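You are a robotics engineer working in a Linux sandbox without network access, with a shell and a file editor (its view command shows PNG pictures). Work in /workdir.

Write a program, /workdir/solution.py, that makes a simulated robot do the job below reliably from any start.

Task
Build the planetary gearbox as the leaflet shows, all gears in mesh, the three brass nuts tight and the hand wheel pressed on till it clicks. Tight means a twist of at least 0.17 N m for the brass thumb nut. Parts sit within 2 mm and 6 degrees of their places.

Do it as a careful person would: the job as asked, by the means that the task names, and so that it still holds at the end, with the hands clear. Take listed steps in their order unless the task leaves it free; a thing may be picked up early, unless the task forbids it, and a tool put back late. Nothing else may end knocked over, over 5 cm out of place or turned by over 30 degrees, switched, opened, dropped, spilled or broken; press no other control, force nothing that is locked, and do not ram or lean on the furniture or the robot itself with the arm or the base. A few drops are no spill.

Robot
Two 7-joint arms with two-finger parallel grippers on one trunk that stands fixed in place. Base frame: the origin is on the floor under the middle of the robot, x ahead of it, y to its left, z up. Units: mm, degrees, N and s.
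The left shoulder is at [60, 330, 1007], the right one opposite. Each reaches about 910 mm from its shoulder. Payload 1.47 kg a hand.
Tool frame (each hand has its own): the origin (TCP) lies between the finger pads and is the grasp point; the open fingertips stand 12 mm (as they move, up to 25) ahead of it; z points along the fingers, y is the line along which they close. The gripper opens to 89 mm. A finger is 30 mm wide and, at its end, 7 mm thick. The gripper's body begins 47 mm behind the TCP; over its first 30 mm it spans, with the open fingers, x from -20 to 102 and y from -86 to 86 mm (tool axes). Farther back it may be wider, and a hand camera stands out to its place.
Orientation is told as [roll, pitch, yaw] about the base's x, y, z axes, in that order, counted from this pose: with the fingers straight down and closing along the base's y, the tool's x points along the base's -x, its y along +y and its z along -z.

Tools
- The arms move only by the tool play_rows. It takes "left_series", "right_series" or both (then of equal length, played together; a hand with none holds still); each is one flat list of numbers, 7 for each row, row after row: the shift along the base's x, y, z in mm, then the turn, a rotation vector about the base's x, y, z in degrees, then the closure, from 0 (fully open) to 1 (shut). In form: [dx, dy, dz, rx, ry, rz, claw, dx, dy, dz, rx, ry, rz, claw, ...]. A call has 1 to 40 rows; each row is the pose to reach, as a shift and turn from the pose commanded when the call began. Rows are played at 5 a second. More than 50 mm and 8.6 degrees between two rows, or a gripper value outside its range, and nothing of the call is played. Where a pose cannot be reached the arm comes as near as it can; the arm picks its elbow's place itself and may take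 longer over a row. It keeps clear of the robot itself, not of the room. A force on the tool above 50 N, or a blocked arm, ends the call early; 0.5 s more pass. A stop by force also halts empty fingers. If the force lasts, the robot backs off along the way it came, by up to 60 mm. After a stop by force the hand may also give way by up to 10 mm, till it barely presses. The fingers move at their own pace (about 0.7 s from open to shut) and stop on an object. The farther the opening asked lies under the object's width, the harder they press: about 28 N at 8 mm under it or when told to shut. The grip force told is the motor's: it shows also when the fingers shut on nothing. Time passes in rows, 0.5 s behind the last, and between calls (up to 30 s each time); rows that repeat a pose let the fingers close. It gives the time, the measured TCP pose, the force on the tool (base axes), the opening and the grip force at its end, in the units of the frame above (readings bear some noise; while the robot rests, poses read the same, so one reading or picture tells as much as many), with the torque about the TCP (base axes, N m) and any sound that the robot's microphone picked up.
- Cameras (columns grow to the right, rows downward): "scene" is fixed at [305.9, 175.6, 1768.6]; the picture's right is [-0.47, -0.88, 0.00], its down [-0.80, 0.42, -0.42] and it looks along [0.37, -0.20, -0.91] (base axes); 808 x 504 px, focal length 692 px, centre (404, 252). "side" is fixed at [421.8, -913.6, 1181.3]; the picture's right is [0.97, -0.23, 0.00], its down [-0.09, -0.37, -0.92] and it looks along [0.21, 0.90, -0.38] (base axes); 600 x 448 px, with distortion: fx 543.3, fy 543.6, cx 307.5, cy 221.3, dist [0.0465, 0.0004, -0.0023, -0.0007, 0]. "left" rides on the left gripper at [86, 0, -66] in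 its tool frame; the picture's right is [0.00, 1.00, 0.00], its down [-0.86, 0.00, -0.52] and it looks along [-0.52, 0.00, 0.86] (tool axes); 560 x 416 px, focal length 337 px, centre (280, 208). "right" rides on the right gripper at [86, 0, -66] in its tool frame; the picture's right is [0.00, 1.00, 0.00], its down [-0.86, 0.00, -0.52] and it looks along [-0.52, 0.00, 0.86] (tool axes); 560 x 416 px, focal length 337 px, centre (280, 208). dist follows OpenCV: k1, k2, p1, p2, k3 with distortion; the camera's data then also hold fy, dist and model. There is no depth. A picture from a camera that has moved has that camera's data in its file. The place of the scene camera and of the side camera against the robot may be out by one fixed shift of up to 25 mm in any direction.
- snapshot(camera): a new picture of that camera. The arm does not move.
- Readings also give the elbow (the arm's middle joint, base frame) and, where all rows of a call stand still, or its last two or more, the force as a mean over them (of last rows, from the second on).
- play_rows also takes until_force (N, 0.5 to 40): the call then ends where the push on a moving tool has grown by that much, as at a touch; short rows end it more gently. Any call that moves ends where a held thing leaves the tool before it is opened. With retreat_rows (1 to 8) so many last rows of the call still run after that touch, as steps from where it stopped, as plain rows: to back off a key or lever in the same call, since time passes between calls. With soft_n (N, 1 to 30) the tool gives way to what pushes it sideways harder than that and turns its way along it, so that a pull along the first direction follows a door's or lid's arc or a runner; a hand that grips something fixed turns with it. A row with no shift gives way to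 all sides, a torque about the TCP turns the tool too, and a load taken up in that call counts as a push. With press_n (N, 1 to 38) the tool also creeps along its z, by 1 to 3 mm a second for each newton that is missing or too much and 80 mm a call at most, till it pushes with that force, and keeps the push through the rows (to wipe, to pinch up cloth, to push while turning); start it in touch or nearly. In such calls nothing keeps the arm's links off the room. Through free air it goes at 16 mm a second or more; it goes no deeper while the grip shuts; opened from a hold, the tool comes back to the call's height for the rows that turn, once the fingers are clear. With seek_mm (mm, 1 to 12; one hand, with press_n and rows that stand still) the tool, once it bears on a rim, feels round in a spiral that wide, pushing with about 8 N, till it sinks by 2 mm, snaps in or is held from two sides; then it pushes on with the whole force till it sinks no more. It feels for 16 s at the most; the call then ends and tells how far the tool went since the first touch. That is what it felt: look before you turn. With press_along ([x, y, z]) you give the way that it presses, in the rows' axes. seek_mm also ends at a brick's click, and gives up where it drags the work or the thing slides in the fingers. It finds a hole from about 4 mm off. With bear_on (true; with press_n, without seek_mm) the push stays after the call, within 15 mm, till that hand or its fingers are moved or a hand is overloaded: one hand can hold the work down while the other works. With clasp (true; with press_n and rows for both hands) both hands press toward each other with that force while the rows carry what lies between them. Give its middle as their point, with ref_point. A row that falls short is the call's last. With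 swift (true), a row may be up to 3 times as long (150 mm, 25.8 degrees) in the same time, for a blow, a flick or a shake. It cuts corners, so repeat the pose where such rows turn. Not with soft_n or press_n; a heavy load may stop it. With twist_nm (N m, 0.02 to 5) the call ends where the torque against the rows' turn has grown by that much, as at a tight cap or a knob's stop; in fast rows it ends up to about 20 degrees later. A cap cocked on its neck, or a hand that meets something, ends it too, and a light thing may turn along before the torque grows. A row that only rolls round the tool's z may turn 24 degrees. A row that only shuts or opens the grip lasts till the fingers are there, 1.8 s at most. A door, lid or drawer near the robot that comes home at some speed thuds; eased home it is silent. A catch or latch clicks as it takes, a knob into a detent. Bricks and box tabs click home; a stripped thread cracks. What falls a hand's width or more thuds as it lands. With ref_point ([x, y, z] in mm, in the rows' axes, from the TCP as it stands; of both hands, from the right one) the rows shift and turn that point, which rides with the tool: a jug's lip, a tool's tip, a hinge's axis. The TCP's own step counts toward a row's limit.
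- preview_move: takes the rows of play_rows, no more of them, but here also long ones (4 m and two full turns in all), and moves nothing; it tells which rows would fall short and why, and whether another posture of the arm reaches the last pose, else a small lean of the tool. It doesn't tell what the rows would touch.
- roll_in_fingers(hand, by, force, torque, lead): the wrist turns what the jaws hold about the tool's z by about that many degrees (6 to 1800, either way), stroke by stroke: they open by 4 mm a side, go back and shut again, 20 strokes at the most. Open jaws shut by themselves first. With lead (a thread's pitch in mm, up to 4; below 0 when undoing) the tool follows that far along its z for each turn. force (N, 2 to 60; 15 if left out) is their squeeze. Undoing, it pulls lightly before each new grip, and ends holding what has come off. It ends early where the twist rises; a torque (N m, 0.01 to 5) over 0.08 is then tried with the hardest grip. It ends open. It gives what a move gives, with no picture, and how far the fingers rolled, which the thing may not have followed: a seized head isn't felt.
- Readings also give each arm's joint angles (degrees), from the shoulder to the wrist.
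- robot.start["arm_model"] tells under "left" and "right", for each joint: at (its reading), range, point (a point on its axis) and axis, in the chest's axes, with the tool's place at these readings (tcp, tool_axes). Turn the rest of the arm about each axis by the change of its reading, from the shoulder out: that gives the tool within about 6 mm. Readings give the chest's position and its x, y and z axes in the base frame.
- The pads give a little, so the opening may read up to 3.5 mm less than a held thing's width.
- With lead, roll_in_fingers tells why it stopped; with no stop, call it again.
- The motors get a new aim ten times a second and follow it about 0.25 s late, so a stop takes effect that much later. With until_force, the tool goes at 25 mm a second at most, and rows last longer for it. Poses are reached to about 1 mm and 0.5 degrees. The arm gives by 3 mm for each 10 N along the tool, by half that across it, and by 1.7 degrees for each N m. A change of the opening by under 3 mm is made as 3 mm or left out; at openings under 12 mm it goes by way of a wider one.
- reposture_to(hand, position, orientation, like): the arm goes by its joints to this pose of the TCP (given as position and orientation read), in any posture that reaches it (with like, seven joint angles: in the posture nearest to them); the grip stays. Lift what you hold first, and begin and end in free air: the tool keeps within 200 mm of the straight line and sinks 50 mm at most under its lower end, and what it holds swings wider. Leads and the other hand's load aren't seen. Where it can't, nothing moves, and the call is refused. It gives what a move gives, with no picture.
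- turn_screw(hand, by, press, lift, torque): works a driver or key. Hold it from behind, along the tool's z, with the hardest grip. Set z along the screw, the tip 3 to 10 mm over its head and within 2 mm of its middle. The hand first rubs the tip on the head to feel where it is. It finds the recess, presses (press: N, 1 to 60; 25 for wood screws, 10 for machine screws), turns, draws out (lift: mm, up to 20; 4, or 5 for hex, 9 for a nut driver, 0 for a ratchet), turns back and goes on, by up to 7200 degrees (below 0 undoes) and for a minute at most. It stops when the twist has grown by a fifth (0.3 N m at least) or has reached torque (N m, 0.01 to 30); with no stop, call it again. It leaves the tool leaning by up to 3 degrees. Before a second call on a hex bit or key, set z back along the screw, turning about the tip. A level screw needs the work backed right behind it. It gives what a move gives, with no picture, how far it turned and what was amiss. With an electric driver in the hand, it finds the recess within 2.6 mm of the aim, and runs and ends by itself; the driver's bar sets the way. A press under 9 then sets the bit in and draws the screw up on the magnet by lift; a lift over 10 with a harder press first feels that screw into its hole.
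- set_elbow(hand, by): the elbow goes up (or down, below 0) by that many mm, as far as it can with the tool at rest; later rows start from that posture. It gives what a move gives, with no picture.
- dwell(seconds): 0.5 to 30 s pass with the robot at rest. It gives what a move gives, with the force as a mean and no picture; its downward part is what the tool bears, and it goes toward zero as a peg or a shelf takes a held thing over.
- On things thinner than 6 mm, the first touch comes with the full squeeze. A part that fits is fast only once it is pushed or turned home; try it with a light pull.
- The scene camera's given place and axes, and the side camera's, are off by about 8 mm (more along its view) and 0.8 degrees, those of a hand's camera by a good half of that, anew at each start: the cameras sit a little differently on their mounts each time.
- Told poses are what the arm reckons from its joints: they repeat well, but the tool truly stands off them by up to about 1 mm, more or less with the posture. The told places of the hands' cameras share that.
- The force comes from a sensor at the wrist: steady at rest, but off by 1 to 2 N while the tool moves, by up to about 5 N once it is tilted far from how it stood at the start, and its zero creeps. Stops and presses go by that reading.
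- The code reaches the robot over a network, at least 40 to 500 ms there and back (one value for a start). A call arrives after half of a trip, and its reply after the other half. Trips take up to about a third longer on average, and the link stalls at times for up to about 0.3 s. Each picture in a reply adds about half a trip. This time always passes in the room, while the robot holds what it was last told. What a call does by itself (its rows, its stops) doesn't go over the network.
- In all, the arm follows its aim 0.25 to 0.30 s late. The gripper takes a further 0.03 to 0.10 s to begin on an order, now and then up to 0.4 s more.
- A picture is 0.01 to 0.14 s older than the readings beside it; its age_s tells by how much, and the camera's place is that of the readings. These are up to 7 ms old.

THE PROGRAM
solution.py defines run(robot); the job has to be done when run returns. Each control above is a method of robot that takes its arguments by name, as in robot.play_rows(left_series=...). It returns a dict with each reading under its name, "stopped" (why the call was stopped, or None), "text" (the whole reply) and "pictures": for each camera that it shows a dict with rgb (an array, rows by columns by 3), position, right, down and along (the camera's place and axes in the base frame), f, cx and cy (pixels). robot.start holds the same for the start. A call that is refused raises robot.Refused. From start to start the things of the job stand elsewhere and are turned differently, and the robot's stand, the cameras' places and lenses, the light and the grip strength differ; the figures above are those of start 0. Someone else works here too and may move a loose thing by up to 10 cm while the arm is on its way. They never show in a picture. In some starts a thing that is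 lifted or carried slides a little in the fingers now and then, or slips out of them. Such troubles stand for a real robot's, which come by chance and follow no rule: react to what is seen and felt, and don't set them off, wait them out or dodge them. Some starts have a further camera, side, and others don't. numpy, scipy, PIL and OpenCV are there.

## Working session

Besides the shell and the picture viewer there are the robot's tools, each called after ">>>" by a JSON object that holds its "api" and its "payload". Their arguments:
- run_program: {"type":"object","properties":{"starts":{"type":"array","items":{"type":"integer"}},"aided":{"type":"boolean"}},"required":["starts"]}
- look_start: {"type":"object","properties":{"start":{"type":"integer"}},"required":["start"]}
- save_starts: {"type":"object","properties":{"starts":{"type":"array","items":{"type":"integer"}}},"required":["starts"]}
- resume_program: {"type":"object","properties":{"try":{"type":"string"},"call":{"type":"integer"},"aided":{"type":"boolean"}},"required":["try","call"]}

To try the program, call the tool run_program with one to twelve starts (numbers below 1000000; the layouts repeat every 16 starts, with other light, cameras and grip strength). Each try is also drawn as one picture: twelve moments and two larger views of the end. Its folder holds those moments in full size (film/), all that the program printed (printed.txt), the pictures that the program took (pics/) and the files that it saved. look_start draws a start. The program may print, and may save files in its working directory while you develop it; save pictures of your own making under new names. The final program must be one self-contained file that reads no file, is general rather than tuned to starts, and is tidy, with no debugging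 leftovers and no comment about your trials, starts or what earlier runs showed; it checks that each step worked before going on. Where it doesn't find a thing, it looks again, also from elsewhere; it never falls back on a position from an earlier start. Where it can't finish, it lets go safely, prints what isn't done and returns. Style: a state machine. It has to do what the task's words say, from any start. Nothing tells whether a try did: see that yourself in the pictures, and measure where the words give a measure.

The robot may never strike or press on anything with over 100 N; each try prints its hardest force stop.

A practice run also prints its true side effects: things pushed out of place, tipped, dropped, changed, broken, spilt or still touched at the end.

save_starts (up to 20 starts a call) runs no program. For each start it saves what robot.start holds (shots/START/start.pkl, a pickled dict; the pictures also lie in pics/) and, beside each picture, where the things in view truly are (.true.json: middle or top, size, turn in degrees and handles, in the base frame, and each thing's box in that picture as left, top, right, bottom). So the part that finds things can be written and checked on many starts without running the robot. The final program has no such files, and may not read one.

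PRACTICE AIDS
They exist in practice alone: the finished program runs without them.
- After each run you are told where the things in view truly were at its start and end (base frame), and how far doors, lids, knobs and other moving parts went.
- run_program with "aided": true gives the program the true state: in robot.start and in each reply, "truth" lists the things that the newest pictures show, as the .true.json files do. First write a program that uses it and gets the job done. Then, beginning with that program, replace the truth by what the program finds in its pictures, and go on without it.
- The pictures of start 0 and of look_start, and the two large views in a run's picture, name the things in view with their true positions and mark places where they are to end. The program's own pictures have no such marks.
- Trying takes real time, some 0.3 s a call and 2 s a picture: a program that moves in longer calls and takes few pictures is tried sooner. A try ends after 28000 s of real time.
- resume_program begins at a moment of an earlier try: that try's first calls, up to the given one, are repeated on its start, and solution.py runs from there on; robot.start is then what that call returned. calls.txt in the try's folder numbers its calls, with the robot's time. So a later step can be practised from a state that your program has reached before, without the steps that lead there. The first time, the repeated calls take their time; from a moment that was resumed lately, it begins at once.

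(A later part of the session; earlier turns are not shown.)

```bash
cd /workdir; ls; wc -l dev/src/* dev/*.py
```

```text
dev
pics
runs
shots
solution.py
start0
  101 dev/src/10_geom.py
  265 dev/src/20_models.py
  160 dev/src/30_vision.py
  161 dev/src/40_arm.py
  132 dev/src/50_bench.py
  126 dev/src/55_grasp.py
   32 dev/exp1.py
   32 dev/exp2.py
   13 dev/exp3.py
   84 dev/fit0.py
   25 dev/lib.py
   18 dev/m_base.py
   20 dev/m_base2.py
   16 dev/m_board.py
   53 dev/m_defs.py
   14 dev/m_grip.py
    9 dev/m_p2.py
   80 dev/m_parts.py
   16 dev/mkstate.py
   16 dev/mont.py
   11 dev/pk.py
   11 dev/pm.py
    1 dev/state0.py
    9 dev/t_cal.py
   21 dev/t_reach.py
   24 dev/x0.py
   52 dev/x1.py
   71 dev/x2.py
   68 dev/xdev.py
 1641 total
```

```bash
cd /workdir/dev/src; cat 10_geom.py 20_models.py
```

```text
import functools
import itertools

import cv2
import numpy as np
from scipy.spatial.transform import Rotation

# ---------------------------------------------------------------- geometry
# Lengths are in mm and angles in degrees. A pose is a 4 x 4 matrix.

norm = np.linalg.norm
UP = np.array([0.0, 0.0, 1.0])
FLAT = np.array([1.0, 1.0, 0.0])
TOOL_AT_REST = np.diag([-1.0, 1.0, -1.0])
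HANGING = np.diag([1.0, -1.0, -1.0])


def vec(*values):
    return np.array(values, float)


def unit(v):
    return v / max(norm(v), 1e-9)


def wrap(angle, period=360.0):
    return (angle + period / 2) % period - period / 2


def bearing_of(v):
    return np.degrees(np.arctan2(v[1], v[0]))


def polar(radius, angle, z=0.0):
    return vec(radius * np.cos(np.radians(angle)), radius * np.sin(np.radians(angle)), z)


def turn(rotvec):
    return cv2.Rodrigues(np.radians(np.asarray(rotvec, float)))[0]


def rotvec_of(matrix):
    return Rotation.from_matrix(matrix).as_rotvec(degrees=True)


def frame(place=(0, 0, 0), axes=None):
    pose = np.eye(4)
    pose[:3, 3] = place
    if axes is not None:
        pose[:3, :3] = axes
    return pose


def spin(angle):
    return frame(axes=turn(UP * angle))


def shifted(pose, shift):
    return frame(pose[:3, 3] + shift, pose[:3, :3])


def inverse(pose):
    return frame(-pose[:3, 3] @ pose[:3, :3], pose[:3, :3].T)


def carry(pose, points):
    return points @ pose[:3, :3].T + pose[:3, 3]


def swing_to(axis):
    """The shortest turn, as a rotation vector, that brings the vertical onto an axis."""
    side = vec(-axis[1], axis[0], 0)
    angle = np.degrees(np.arctan2(norm(side), axis[2]))
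    return angle * (unit(side) if norm(side) > 1e-9 else vec(1, 0, 0))


def split(axes):
    """Axes as a heading about the vertical and a swing away from it."""
    swing = swing_to(axes[:, 2])
    return bearing_of((turn(-swing) @ axes)[:, 0]), swing


def join(heading, swing=(0, 0, 0)):
    return turn(swing) @ turn(UP * heading)


def heading_of(pose):
    return split(pose[:3, :3])[0]


def tilt_of(pose):
    return np.degrees(np.arccos(np.clip(pose[2, 2], -1, 1)))


def tool_axes(heading, swing=(0, 0, 0)):
    """Axes of a hand that points down, its camera toward the heading, then swung."""
    return join(heading, swing) @ HANGING


def angle_between(a, b):
    return np.degrees(np.arccos(np.clip(unit(a) @ unit(b), -1, 1)))
# ---------------------------------------------------------------- shapes of the parts

STUD_CIRCLE = 46.1
PIN_CIRCLE = 21.65
TOOTH_PITCH = 30.0


def thirds(radius):
    return [polar(radius, angle) for angle in (0, 120, 240)]


class Shape:
    """A part's edges and solid cylinders. Its origin is the middle of its foot, z is its axis."""

    def __init__(self, name, height, period=None, reversible=False):
        self.name = name
        self.height = height
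        self.period = period
        self.reversible = reversible
        self.points = np.zeros((0, 3))
        self.tangents = np.zeros((0, 3))
        self.walls = []
        self.solids = np.zeros((0, 6))
        self.skin = np.zeros((0, 3))

    def add(self, points, tangents):
        self.points = np.vstack([self.points, points])
        self.tangents = np.vstack([self.tangents, tangents])

    def circle(self, radius, z, at=(0, 0), count=None, phase=0.0):
        count = count or int(np.clip(radius * 3, 10, 80))
        a = (np.arange(count) + phase) * 2 * np.pi / count
        self.add(np.c_[at[0] + radius * np.cos(a), at[1] + radius * np.sin(a), 0 * a + z],
                 np.c_[-np.sin(a), np.cos(a), 0 * a])

    def line(self, start, end, count):
        steps = (np.arange(count)[:, None] + 0.5) / count
        self.add(start + (end - start) * steps, np.tile(unit(end - start), (count, 1)))

    def flanks(self, teeth, tip, root, z, count):
        """Both flanks of each tooth; tip and root are (radius, half width)."""
        for k, side in itertools.product(range(teeth), (1, -1)):
            axes = turn(UP * 360 * k / teeth)
            self.line(axes @ vec(tip[0], side * tip[1], z), axes @ vec(root[0], side * root[1], z), count)

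    def wall(self, radius, low, high, at=(0, 0)):
        """A round wall, whose outline depends on where it is seen from."""
        count = int(np.clip((high - low) / 2, 3, 14))
        self.walls += [(at[0], at[1], radius, z) for z in np.linspace(low, high, count)]

    def solid(self, radius, low, high, at=(0, 0), hole=0.0, core=None):
        """A cylinder of the part. Only its core hides things, where it has teeth."""
        self.solids = np.vstack([self.solids, [at[0], at[1], core or radius, hole, low, high]])
        count = max(6, int(radius * 2.5))
        rim = np.array([polar(1, a) for a in np.arange(count) * 360 / count])
        rings = [(radius, z) for z in np.linspace(low, high, 2 + int((high - low) / 4))]
        rings += [(r, high) for r in np.arange(radius - 4, hole, -4)]
        self.skin = np.vstack([self.skin] + [rim * r + vec(at[0], at[1], z) for r, z in rings])

    def edges_from(self, eye):
        """Edge points and their directions as seen from an eye given in the part's frame."""
        if not self.walls:
            return self.points, self.tangents
        x, y, radius, z = np.array(self.walls).T
        toward = np.arctan2(eye[1] - y, eye[0] - x)
        spread = np.arccos(np.minimum(1, radius / np.hypot(eye[0] - x, eye[1] - y)))
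        outline = [np.c_[x + radius * np.cos(a), y + radius * np.sin(a), z]
                   for a in (toward + spread, toward - spread)]
        return np.vstack([self.points] + outline), np.vstack([self.tangents, np.tile(UP, (2 * len(x), 1))])

    def hides(self, points, eye, margin=-0.25):
        """Which points, given in the part's frame, the part hides from the eye."""
        x, y, radius, hole, low, high = self.solids.T[:, :, None]
        sight = eye - points
        rise = np.where(abs(sight[:, 2]) < 1e-6, 1e-6, sight[:, 2])
        ends = np.clip([(low - margin - points[:, 2]) / rise, (high + margin - points[:, 2]) / rise], 0, 1)
        first, last = ends.min(0), ends.max(0)
        dx, dy = points[:, 0] - x, points[:, 1] - y
        nearest = -(dx * sight[:, 0] + dy * sight[:, 1]) / (sight[:, 0] ** 2 + sight[:, 1] ** 2 + 1e-9)
        at_first, at_last, closest = (np.hypot(dx + sight[:, 0] * t, dy + sight[:, 1] * t)
                                      for t in (first, last, np.clip(nearest, first, last)))
        through_hole = (hole > 0) & (np.maximum(at_first, at_last) <= hole - margin)
        return ((last > first) & (closest < radius + margin) & ~through_hole).any(0)

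    @property
    def radius(self):
        return norm(self.skin[:, :2], axis=1).max()

    def lowest(self, pose):
        return carry(pose, self.skin)[:, 2].min()

    def middle(self, pose):
        return carry(pose, UP * self.height / 2)

    def reversed(self, pose):
        return pose @ frame(UP * self.height, turn((180, 0, 0)))


def gear_teeth(shape, height, faces):
    for z in faces:
        shape.flanks(12, (12.0, 0.02), (9.5, 1.31), z, 3)
        shape.circle(11.4, z, count=12)
        shape.circle(8.6, z, count=12, phase=0.5)
    shape.solid(12.6, 0, height, hole=3.3 if shape.reversible else 0, core=10.5)


def make_base():
    shape = Shape("base", 85.0, period=360)
    corners = [vec(x, y, 10.3) for x, y in ((59.3, 59.3), (-59.3, 59.3), (-59.3, -59.3), (59.3, -59.3))]
    for k in range(4):
        shape.line(corners[k - 1], corners[k], 24)
    shape.circle(40.3, 36.0)
    shape.circle(16.3, 34.7)
    shape.solid(40.4, 27, 36.1, hole=16.9)
    for at in thirds(STUD_CIRCLE):
        shape.wall(2.78, 41, 79, at)
        shape.wall(7.8, 12, 31, at)
        shape.circle(2.0, 85, at)
        shape.solid(2.8, 33, 84.5, at)
        shape.circle(7.8, 35.5, at)
        shape.solid(7.8, 10, 35.5, at)
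    grid = np.linspace(-60, 60, 31)
    shape.skin = np.vstack([shape.skin, [(x, y, 10) for x in grid for y in grid if max(abs(x), abs(y)) > 47]])
    return shape


def make_bearing(name, height, radius, seal, hole):
    shape = Shape(name, height, reversible=True)
    for z, rim in ((0, 0.3), (height, height - 0.3)):
        shape.circle(radius, rim)
        for r in (*seal, hole):
            shape.circle(r, z)
    shape.wall(radius, 1, height - 1)
    shape.solid(radius, 0.2, height - 0.2, hole=hole)
    return shape


def make_carrier(name, height, disc):
    shape = Shape(name, height, period=120)
    for z in disc:
        shape.circle(29.05, z)
    shape.solid(29.05, *disc)
    for at in thirds(PIN_CIRCLE):
        shape.wall(3.0, disc[1] + 1, height - 1.5, at)
        shape.circle(2.1, height, at)
        shape.solid(3.0, disc[1], height - 0.5, at)
    if name == "middle carrier":
        shape.solid(12.6, 0, disc[0], core=10.5)
    else:
        shape.wall(7.4, 1, disc[0] - 1)
        shape.solid(7.4, 0, disc[0])
    return shape


def make_planet():
    shape = Shape("planet", 11.0, period=TOOTH_PITCH, reversible=True)
    gear_teeth(shape, 11.0, (0, 11.0))
    for z in (0, 11.0):
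        shape.circle(3.7, z, count=20)
    return shape


def make_sun():
    shape = Shape("input sun", 49.0, period=TOOTH_PITCH)
    gear_teeth(shape, 11.5, (0, 11.5))
    shape.wall(3.9, 14, 46)
    shape.circle(2.9, 49, count=16)
    shape.solid(3.95, 11.5, 48.5)
    return shape


def add_lugs(shape, height):
    for at in thirds(STUD_CIRCLE):
        for z in (0, height):
            shape.circle(7.85, z, at)
        shape.circle(3.4, height, at, count=14)
        shape.solid(7.85, 0, height, at, hole=3.4)


def make_ring():
    shape = Shape("ring", 18.0, period=120, reversible=True)
    for z in (0, 18.0):
        shape.circle(40.4, z)
    shape.flanks(36, (31.0, 0.0), (34.0, 1.8), 18.0, 2)
    shape.circle(30.7, 18.0, count=36)
    shape.circle(34.45, 18.0, count=36, phase=0.5)
    shape.solid(40.4, 0, 18.0, hole=31.0)
    add_lugs(shape, 18.0)
    return shape


def make_cover():
    shape = Shape("cover", 15.0, period=120)
    for radius, z in ((40.3, 0), (40.3, 5.8), (15.8, 15), (11.1, 15), (5.8, 9)):
        shape.circle(radius, z)
    shape.solid(40.3, 0, 5.8)
    shape.solid(15.8, 5.8, 15, hole=11.1)
    add_lugs(shape, 5.8)
    return shape


def make_nut():
    shape = Shape("nut", 14.2)
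    for radius, z in ((11.15, 14.2), (3.15, 14.2), (11.6, 4.9), (6.0, 0), (3.15, 0)):
        shape.circle(radius, z, count=36 if radius > 7 else 16)
    shape.wall(11.8, 6, 12.7)
    shape.wall(6.0, 0.8, 4.2)
    shape.solid(11.9, 4.9, 14.2, hole=3.15, core=11.15)
    shape.solid(6.0, 0, 4.9, hole=3.15)
    return shape


def make_tube(name, height, radius, hole):
    shape = Shape(name, height, reversible=True)
    for z in (0, height):
        shape.circle(radius, z, count=32)
        shape.circle(hole, z, count=20)
    shape.wall(radius, 1, height - 1)
    shape.solid(radius, 0, height, hole=hole)
    return shape


def make_wheel():
    shape = Shape("hand wheel", 19.5, period=TOOTH_PITCH)
    for z in (10.2, 19.5):
        shape.flanks(12, (23.7, 0.3), (21.4, 4.6), z, 3)
    shape.circle(9.5, 0)
    shape.wall(9.5, 1, 9)
    shape.solid(23.7, 10.2, 19.5, core=21.4)
    shape.solid(9.5, 0, 10.2)
    return shape


BASE = make_base()
LARGE_BEARING = make_bearing("large bearing", 8.0, 15.85, (9.6, 13.8), 7.35)
SMALL_BEARING = make_bearing("small bearing", 7.0, 10.8, (5.55, 9.25), 3.9)
OUTPUT_CARRIER = make_carrier("output carrier", 34.0, (19.4, 24.2))
MIDDLE_CARRIER = make_carrier("middle carrier", 28.0, (12.3, 17.1))
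PLANET = make_planet()
SUN = make_sun()
RING = make_ring()
COVER = make_cover()
NUT = make_nut()
SPACER = make_tube("spacer", 10.0, 7.4, 4.0)
STAND = make_tube("stand", 20.0, 15.0, 7.8)
WHEEL = make_wheel()


def fingertip(gap):
    """How far the fingertips stand ahead of the TCP at an opening."""
    return np.interp(gap, (0, 12.8, 26.8, 44.8, 66.8, 78, 89), (25, 25.4, 25.1, 23.4, 19.6, 16.4, 12.2))


@functools.lru_cache(maxsize=64)
def gripper_boxes(gap):
    """The hand as boxes in the tool frame, each as (low corner, high corner); the camera is last."""
    tip, y = fingertip(gap), gap / 2
    finger = [(15, y, y + 7, tip - 40, tip), (7.5, y + 7, y + 13, tip - 45, tip - 9),
              (13.5, y + 3, y + 19, tip - 53, tip - 39)]
    finger += [(7, y + 3, y + 19 + 10 * k, tip - 60 - 8 * k, tip - 37 - 7.5 * k) for k in (1, 2, 3)]
    boxes = [((-x, min(s * a, s * b), low), (x, max(s * a, s * b), high))
             for x, a, b, low, high in finger for s in (1, -1)]
    boxes += [((-28, -53, -110), (28, 53, -46)), ((-55, -45, -250), (45, 45, -80)),
              ((20, -48, -95), (104, 48, -53))]
    return np.array(boxes, float)
```

```bash
cd /workdir/dev/src; cat 30_vision.py 40_arm.py
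```

```text
# ---------------------------------------------------------------- pictures and edge fitting


class View:
    """A picture with its camera's place, and the hand that took it."""

    def __init__(self, picture, mount=None, tool=None, gap=0.0):
        self.rgb = picture["rgb"]
        self.focal = picture["f"]
        self.centre = vec(picture["cx"] - 0.5, picture["cy"] - 0.5)
        self.size = vec(self.rgb.shape[1], self.rgb.shape[0])
        u, _, vt = np.linalg.svd(np.array([picture["right"], picture["down"], picture["along"]]).T)
        self.told = frame(picture["position"], u @ vt)
        self.tool = tool
        self.gap = gap
        self.tone = cv2.GaussianBlur(np.sqrt(self.rgb.astype(np.float32) + 4) * 16, (0, 0), 0.6)
        self.remount(np.eye(4) if mount is None else mount)

    def remount(self, mount):
        pose = self.told @ mount
        self.axes, self.eye = pose[:3, :3], pose[:3, 3]

    def project(self, points):
        local = (points - self.eye) @ self.axes
        return self.focal * local[..., :2] / np.maximum(local[..., 2:], 1.0) + self.centre

    def rays(self, pixels):
        flat = (np.asarray(pixels, float) - self.centre) / self.focal
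        return np.concatenate([flat, np.ones_like(flat[..., :1])], -1) @ self.axes.T

    def on_level(self, pixels, z):
        rays = self.rays(pixels)
        return self.eye + rays * (z - self.eye[2]) / rays[..., 2:]

    def behind_fingers(self, points, margin=1.0):
        if self.tool is None:
            return np.zeros(len(points), bool)
        to_tool = inverse(self.tool)
        local, eye = carry(to_tool, points), carry(to_tool, self.eye)
        boxes = gripper_boxes(self.gap)[:-1, :, None] + vec(-margin, margin)[:, None, None]
        sight = eye - local
        ends = (boxes - local) / np.where(abs(sight) < 1e-6, 1e-6, sight)
        enter, leave = ends.min(1).max(-1), ends.max(1).min(-1)
        return ((leave > np.maximum(enter, 0)) & (enter < 1)).any(0)

    def shows(self, points, others=()):
        """Which points lie in the picture, hidden neither by the hand nor by other things."""
        pixels = self.project(points)
        seen = (pixels > 3).all(1) & (pixels < self.size - 4).all(1) & ~self.behind_fingers(points)
        for shape, pose in others:
            to_part = inverse(pose)
            seen &= ~shape.hides(carry(to_part, points), carry(to_part, self.eye), margin=0.3)
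        return seen

    def outline(self, shape, pose, others=()):
        """The part's visible edge points, with their pixels and the edges' normals in the picture."""
        eye = carry(inverse(pose), self.eye)
        local, tangents = shape.edges_from(eye)
        points = carry(pose, local)
        seen = ~shape.hides(local, eye) & self.shows(points, others)
        points, tangents = points[seen], tangents[seen] @ pose[:3, :3].T
        pixels = self.project(points)
        along = self.project(points + 0.1 * tangents) - pixels
        normals = along[:, ::-1] * (1, -1) / np.maximum(norm(along, axis=1), 1e-9)[:, None]
        return points, pixels, normals

    def sample(self, pixels):
        grid = pixels.astype(np.float32)
        return cv2.remap(self.tone, grid[..., 0], grid[..., 1], cv2.INTER_CUBIC, borderMode=cv2.BORDER_REPLICATE)

    def nearest_edges(self, pixels, normals, span):
        """For each pixel the offset of the likeliest edge along its normal, and that edge's weight."""
        steps = np.arange(-span - 1, span + 1.01, 0.5)
        profile = self.sample(pixels[:, None] + normals[:, None] * steps[:, None])
        slope = norm(profile[:, 2:] - profile[:, :-2], axis=2) / 1.73
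        before, here, after = slope[:, :-2], slope[:, 1:-1], slope[:, 2:]
        peak = (here > before) & (here >= after) & (here > 3)
        offset = steps[2:-2] + 0.25 * (before - after) / np.minimum(before - 2 * here + after, -1e-6)
        merit = np.where(peak, np.minimum(here, 25) * np.exp(-0.5 * (offset / (0.6 * span)) ** 2), 0)
        rows, best = np.arange(len(pixels)), merit.argmax(1)
        found = merit[rows, best] > 0
        return np.where(found, offset[rows, best], 0), np.where(found, np.minimum(here[rows, best], 20) / 20, 0)

    def pixel_gradient(self, points, normals):
        """How each point's pixel moves along its normal as the point moves in space."""
        local = (points - self.eye) @ self.axes
        depth = local[:, 2:]
        return (self.focal / depth * np.c_[normals, -(normals * local[:, :2]).sum(1)[:, None] / depth]) @ self.axes.T


FREE = vec(30, 30, 30, 60, 60, 60)
LEVEL = vec(30, 30, 0.3, 0.1, 0.1, 60)


def nudged(pose, pivot, basis, step):
    """The pose shifted and turned about a pivot by a step given in the basis' axes."""
    rotation = turn(basis @ step[3:])
    return frame(pivot + basis @ step[:3] + rotation @ (pose[:3, 3] - pivot), rotation @ pose[:3, :3])


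def edge_equations(view, shape, pose, others, span):
    """Visible edge points with the rate, offset and weight of each one's pull."""
    points, pixels, normals = view.outline(shape, pose, others)
    if not len(points):
        return points, points, np.zeros(0), np.zeros(0)
    return (points, view.pixel_gradient(points, normals)) + view.nearest_edges(pixels, normals, span)


def robust_step(rates, offsets, weights, span, slack, drift):
    """Least squares step with far edges played down, held back by a prior."""
    step = np.zeros(len(slack))
    prior = 1 / slack ** 2
    for scale in (0.5 * span, 0.3 * span, 0.2 * span):
        weighted = rates * (weights / (1 + ((offsets - rates @ step) / scale) ** 2))[:, None]
        step = np.linalg.solve(weighted.T @ rates + np.diag(prior), weighted.T @ offsets - prior * drift)
    return step


def fit(shape, pose, views, slack=FREE, spans=(6, 4, 3, 2, 2), others=(), basis=np.eye(3)):
    """Pull a part's pose onto the edges in the views. The slack is its freedom in the basis' axes."""
    drift = np.zeros(6)
    for span in spans:
        found = [edge_equations(view, shape, pose, others, span) for view in views]
        points, rates, offsets, weights = (np.concatenate(column) for column in zip(*found))
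        pivot = shape.middle(pose)
        rates = np.c_[rates @ basis, np.radians(np.cross(points - pivot, rates) @ basis)]
        step = robust_step(rates, offsets, weights, span, slack, drift)
        pose, drift = nudged(pose, pivot, basis, step), drift + step
    return pose


def support(shape, pose, views, others=()):
    """The share of the part's visible edges that the views confirm."""
    shares = []
    for view in views:
        _, pixels, normals = view.outline(shape, pose, others)
        if len(pixels):
            offset, weight = view.nearest_edges(pixels, normals, 2)
            shares += list(np.minimum(1, 3 * weight) * np.exp(-(offset / 0.9) ** 2))
    return np.sum(shares) / max(len(shares), 25)


def calibrate(views, pose, mount, others=(), spans=(12, 9, 6, 4, 3, 2, 2, 2)):
    """Fit the base's place on its level and the hand camera's true mount together."""
    slack = vec(30, 30, 0.001, 0.001, 0.001, 30, 6, 6, 6, 1, 1, 1)
    drift = np.zeros(12)
    for span in spans:
        found = []
        for view in views:
            view.remount(mount)
            points, rates, offsets, weights = edge_equations(view, BASE, pose, others, span)
            rates = np.c_[rates, np.radians(np.cross(points - pose[:3, 3], rates)),
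                          -rates @ view.axes, -np.radians(np.cross(points - view.eye, rates) @ view.axes)]
            found.append((rates, offsets, weights))
        step = robust_step(*(np.concatenate(column) for column in zip(*found)), span, slack, drift)
        pose, drift = nudged(pose, pose[:3, 3], np.eye(3), step[:6]), drift + step
        mount = mount @ frame(step[6:9], turn(step[9:]))
    for view in views:
        view.remount(mount)
    return pose, mount
# ---------------------------------------------------------------- the arms

WIDEST = 89.0
WRIST_TO_TCP = 247.0
WRIST_OFFSET = 76.0
UPPER_ARM, FOREARM, FOREARM_BEND = 297.7, 351.2, 12.75


class Trouble(Exception):
    """A step did not go as planned."""


class Arm:
    """One arm with its hand and hand camera."""

    def __init__(self, robot, side):
        self.robot = robot
        self.side = side
        self.sign = 1 if side == "left" else -1
        self.reply = robot.start
        self.shoulder = vec(*robot.start["chest position"]) + robot.start["arm_model"][side]["point"][0]
        self.aim = self.pose
        self.opening = min(self.gap, WIDEST)
        self.mount = np.eye(4)
        self.camera = inverse(self.pose) @ View(robot.start["pictures"][side]).told

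    def reading(self, name):
        return self.reply[f"{self.side}_{name}"]

    @property
    def pose(self):
        axes = Rotation.from_euler("xyz", self.reading("orientation"), degrees=True).as_matrix()
        return frame(self.reading("position"), axes @ TOOL_AT_REST)

    @property
    def gap(self):
        return self.reading("finger_gap")

    @property
    def force(self):
        return vec(*self.reading("wrist_force"))

    def azimuth(self, place):
        return bearing_of(place - self.shoulder)

    def spare_reach(self, tool):
        wrist = tool[:3, 3] - WRIST_TO_TCP * tool[:3, 2] - self.shoulder
        along = wrist @ tool[:3, 2]
        return UPPER_ARM + FOREARM - np.hypot(along, norm(wrist - along * tool[:3, 2]) - WRIST_OFFSET)

    def reaches(self, tool, spare=10.0, roll=148.0):
        """Whether the arm takes this pose with its elbow up and its wrist clear of its limits."""
        if self.spare_reach(tool) < spare:
            return False
        z = tool[:3, 2]
        flange = tool[:3, 3] - WRIST_TO_TCP * z - self.shoulder
        forearm = unit(flange)
        for _ in range(3):
            wrist = flange - WRIST_OFFSET * unit(forearm - (forearm @ z) * z)
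            cosine = (wrist @ wrist + FOREARM ** 2 - UPPER_ARM ** 2) / (2 * norm(wrist) * FOREARM)
            droop = np.degrees(np.arccos(np.clip(cosine, -1, 1))) + FOREARM_BEND
            forearm = turn(unit(np.cross(UP, wrist)) * droop) @ unit(wrist)
        return (norm(wrist[:2]) > 230 and cosine < 0.995 and 22 < angle_between(forearm, z) < 150
                and angle_between(forearm - (forearm @ z) * z, tool[:3, 0]) < roll)

    def took(self, reply):
        """Keep the reply of a call that leaves the commanded pose where the tool stands."""
        self.reply = reply
        self.aim = self.pose
        return reply

    def play(self, poses, opening=None, **options):
        """Play the poses as rows. Tells whether the last one was reached."""
        self.opening = self.opening if opening is None else float(np.clip(opening, 0, WIDEST))
        rows = [float(value) for pose in poses for value in (
            *(pose[:3, 3] - self.aim[:3, 3]), *rotvec_of(pose[:3, :3] @ self.aim[:3, :3].T),
            1 - self.opening / WIDEST)]
        self.took(self.robot.play_rows(**{self.side + "_series": rows}, **options))
        miss = inverse(self.pose) @ poses[-1]
        arrived = (not self.reply["stopped"] and "press_n" not in options
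                   and norm(miss[:3, 3]) < 6 and norm(rotvec_of(miss[:3, :3])) < 2.5)
        if arrived and (norm(miss[:3, 3]) < 2 or norm(self.force) > 2.5):
            self.aim = poses[-1]
        return arrived

    def path(self, start, goal, stride=45.0, twist=8.0):
        """Poses along a straight line that turn the hand the way its wrist allows."""
        ends = []
        for pose in (start, goal):
            heading, swing = split(pose[:3, :3] @ HANGING)
            azimuth = self.azimuth(pose[:3, 3])
            ends.append(np.r_[pose[:3, 3], azimuth + wrap(heading - azimuth), swing])
        change = ends[1] - ends[0]
        count = int(np.ceil(max(1, norm(change[:3]) / stride, (abs(change[3]) + norm(change[4:])) / twist)))
        steps = [ends[0] + change * k / count for k in range(1, count + 1)]
        return [frame(step[:3], tool_axes(step[3], step[4:])) for step in steps]

    def follow(self, poses, opening=None, **options):
        return all(self.play(poses[k:k + 40], opening, **options) for k in range(0, len(poses), 40))

    def move(self, goal, opening=None, stride=45.0, **options):
        return self.follow(self.path(self.aim, goal, stride), opening, **options)

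    def shift(self, shift, stride=45.0, **options):
        return self.move(shifted(self.aim, shift), stride=stride, **options)

    def set_fingers(self, opening):
        self.play([self.aim] * 2, opening)

    def within_reach(self, tool):
        """The pose, drawn toward the shoulder as far as it has to be."""
        while self.spare_reach(tool) < 8:
            tool = shifted(tool, -3 * unit((tool[:3, 3] - self.shoulder) * FLAT))
        return tool

    def unload(self):
        """Rise until the hand no longer presses."""
        for _ in range(4):
            if self.force[2] < 2:
                break
            self.play([shifted(self.aim, UP * self.force[2] * 0.65)])
        self.aim = self.pose

    def settle(self, goal, radius=1.5):
        """Circle in on a pose, which frees the joints of their friction, until the tool is truly there."""
        aim = goal
        for _ in range(3):
            swirl = [shifted(aim, polar(radius, 72 * k) * (1 - k / 12)) for k in range(13)]
            self.follow(self.path(self.aim, aim, 4.0) + swirl)
            miss = goal[:3, 3] - self.pose[:3, 3]
            if norm(miss[:2]) < 0.35 and abs(miss[2]) < 0.9:
                break
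            aim = shifted(aim, np.clip(0.8 * miss, -3, 3))

    def raise_elbow(self):
        if abs(self.reading("joint angles")[2]) > 25:
            self.reply = self.robot.set_elbow(hand=self.side, by=150)

    def rest_pose(self):
        place = self.shoulder + polar(450, 20 * self.sign, -10)
        return frame(place, tool_axes(self.azimuth(place)))

    def reposture(self):
        """Go by the joints to the rest pose, with the elbow up and the wrist in the middle of its range."""
        pose = self.rest_pose()
        orientation = Rotation.from_matrix(pose[:3, :3] @ TOOL_AT_REST).as_euler("xyz", degrees=True)
        self.took(self.robot.reposture_to(hand=self.side, position=pose[:3, 3].tolist(),
                                          orientation=orientation.tolist(), like=[-20, -10, 0, 120, 0, 68, 0]))

    def look(self):
        picture = self.robot.snapshot(camera=self.side)["pictures"][self.side]
        return View(picture, self.mount, self.pose, self.gap)

    def viewpoint(self, target, distance, heading, swing=(0, 0, 0)):
        """The hand's pose that has the target in the middle of its camera's picture."""
        axes = tool_axes(heading, swing)
        return frame(target - axes @ carry(self.camera, UP * distance), axes)

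    def lean(self, place, angle):
        """The swing that lets the fingers point away from the shoulder, which adds reach."""
        return angle * np.cross(unit((place - self.shoulder) * FLAT), UP)
```

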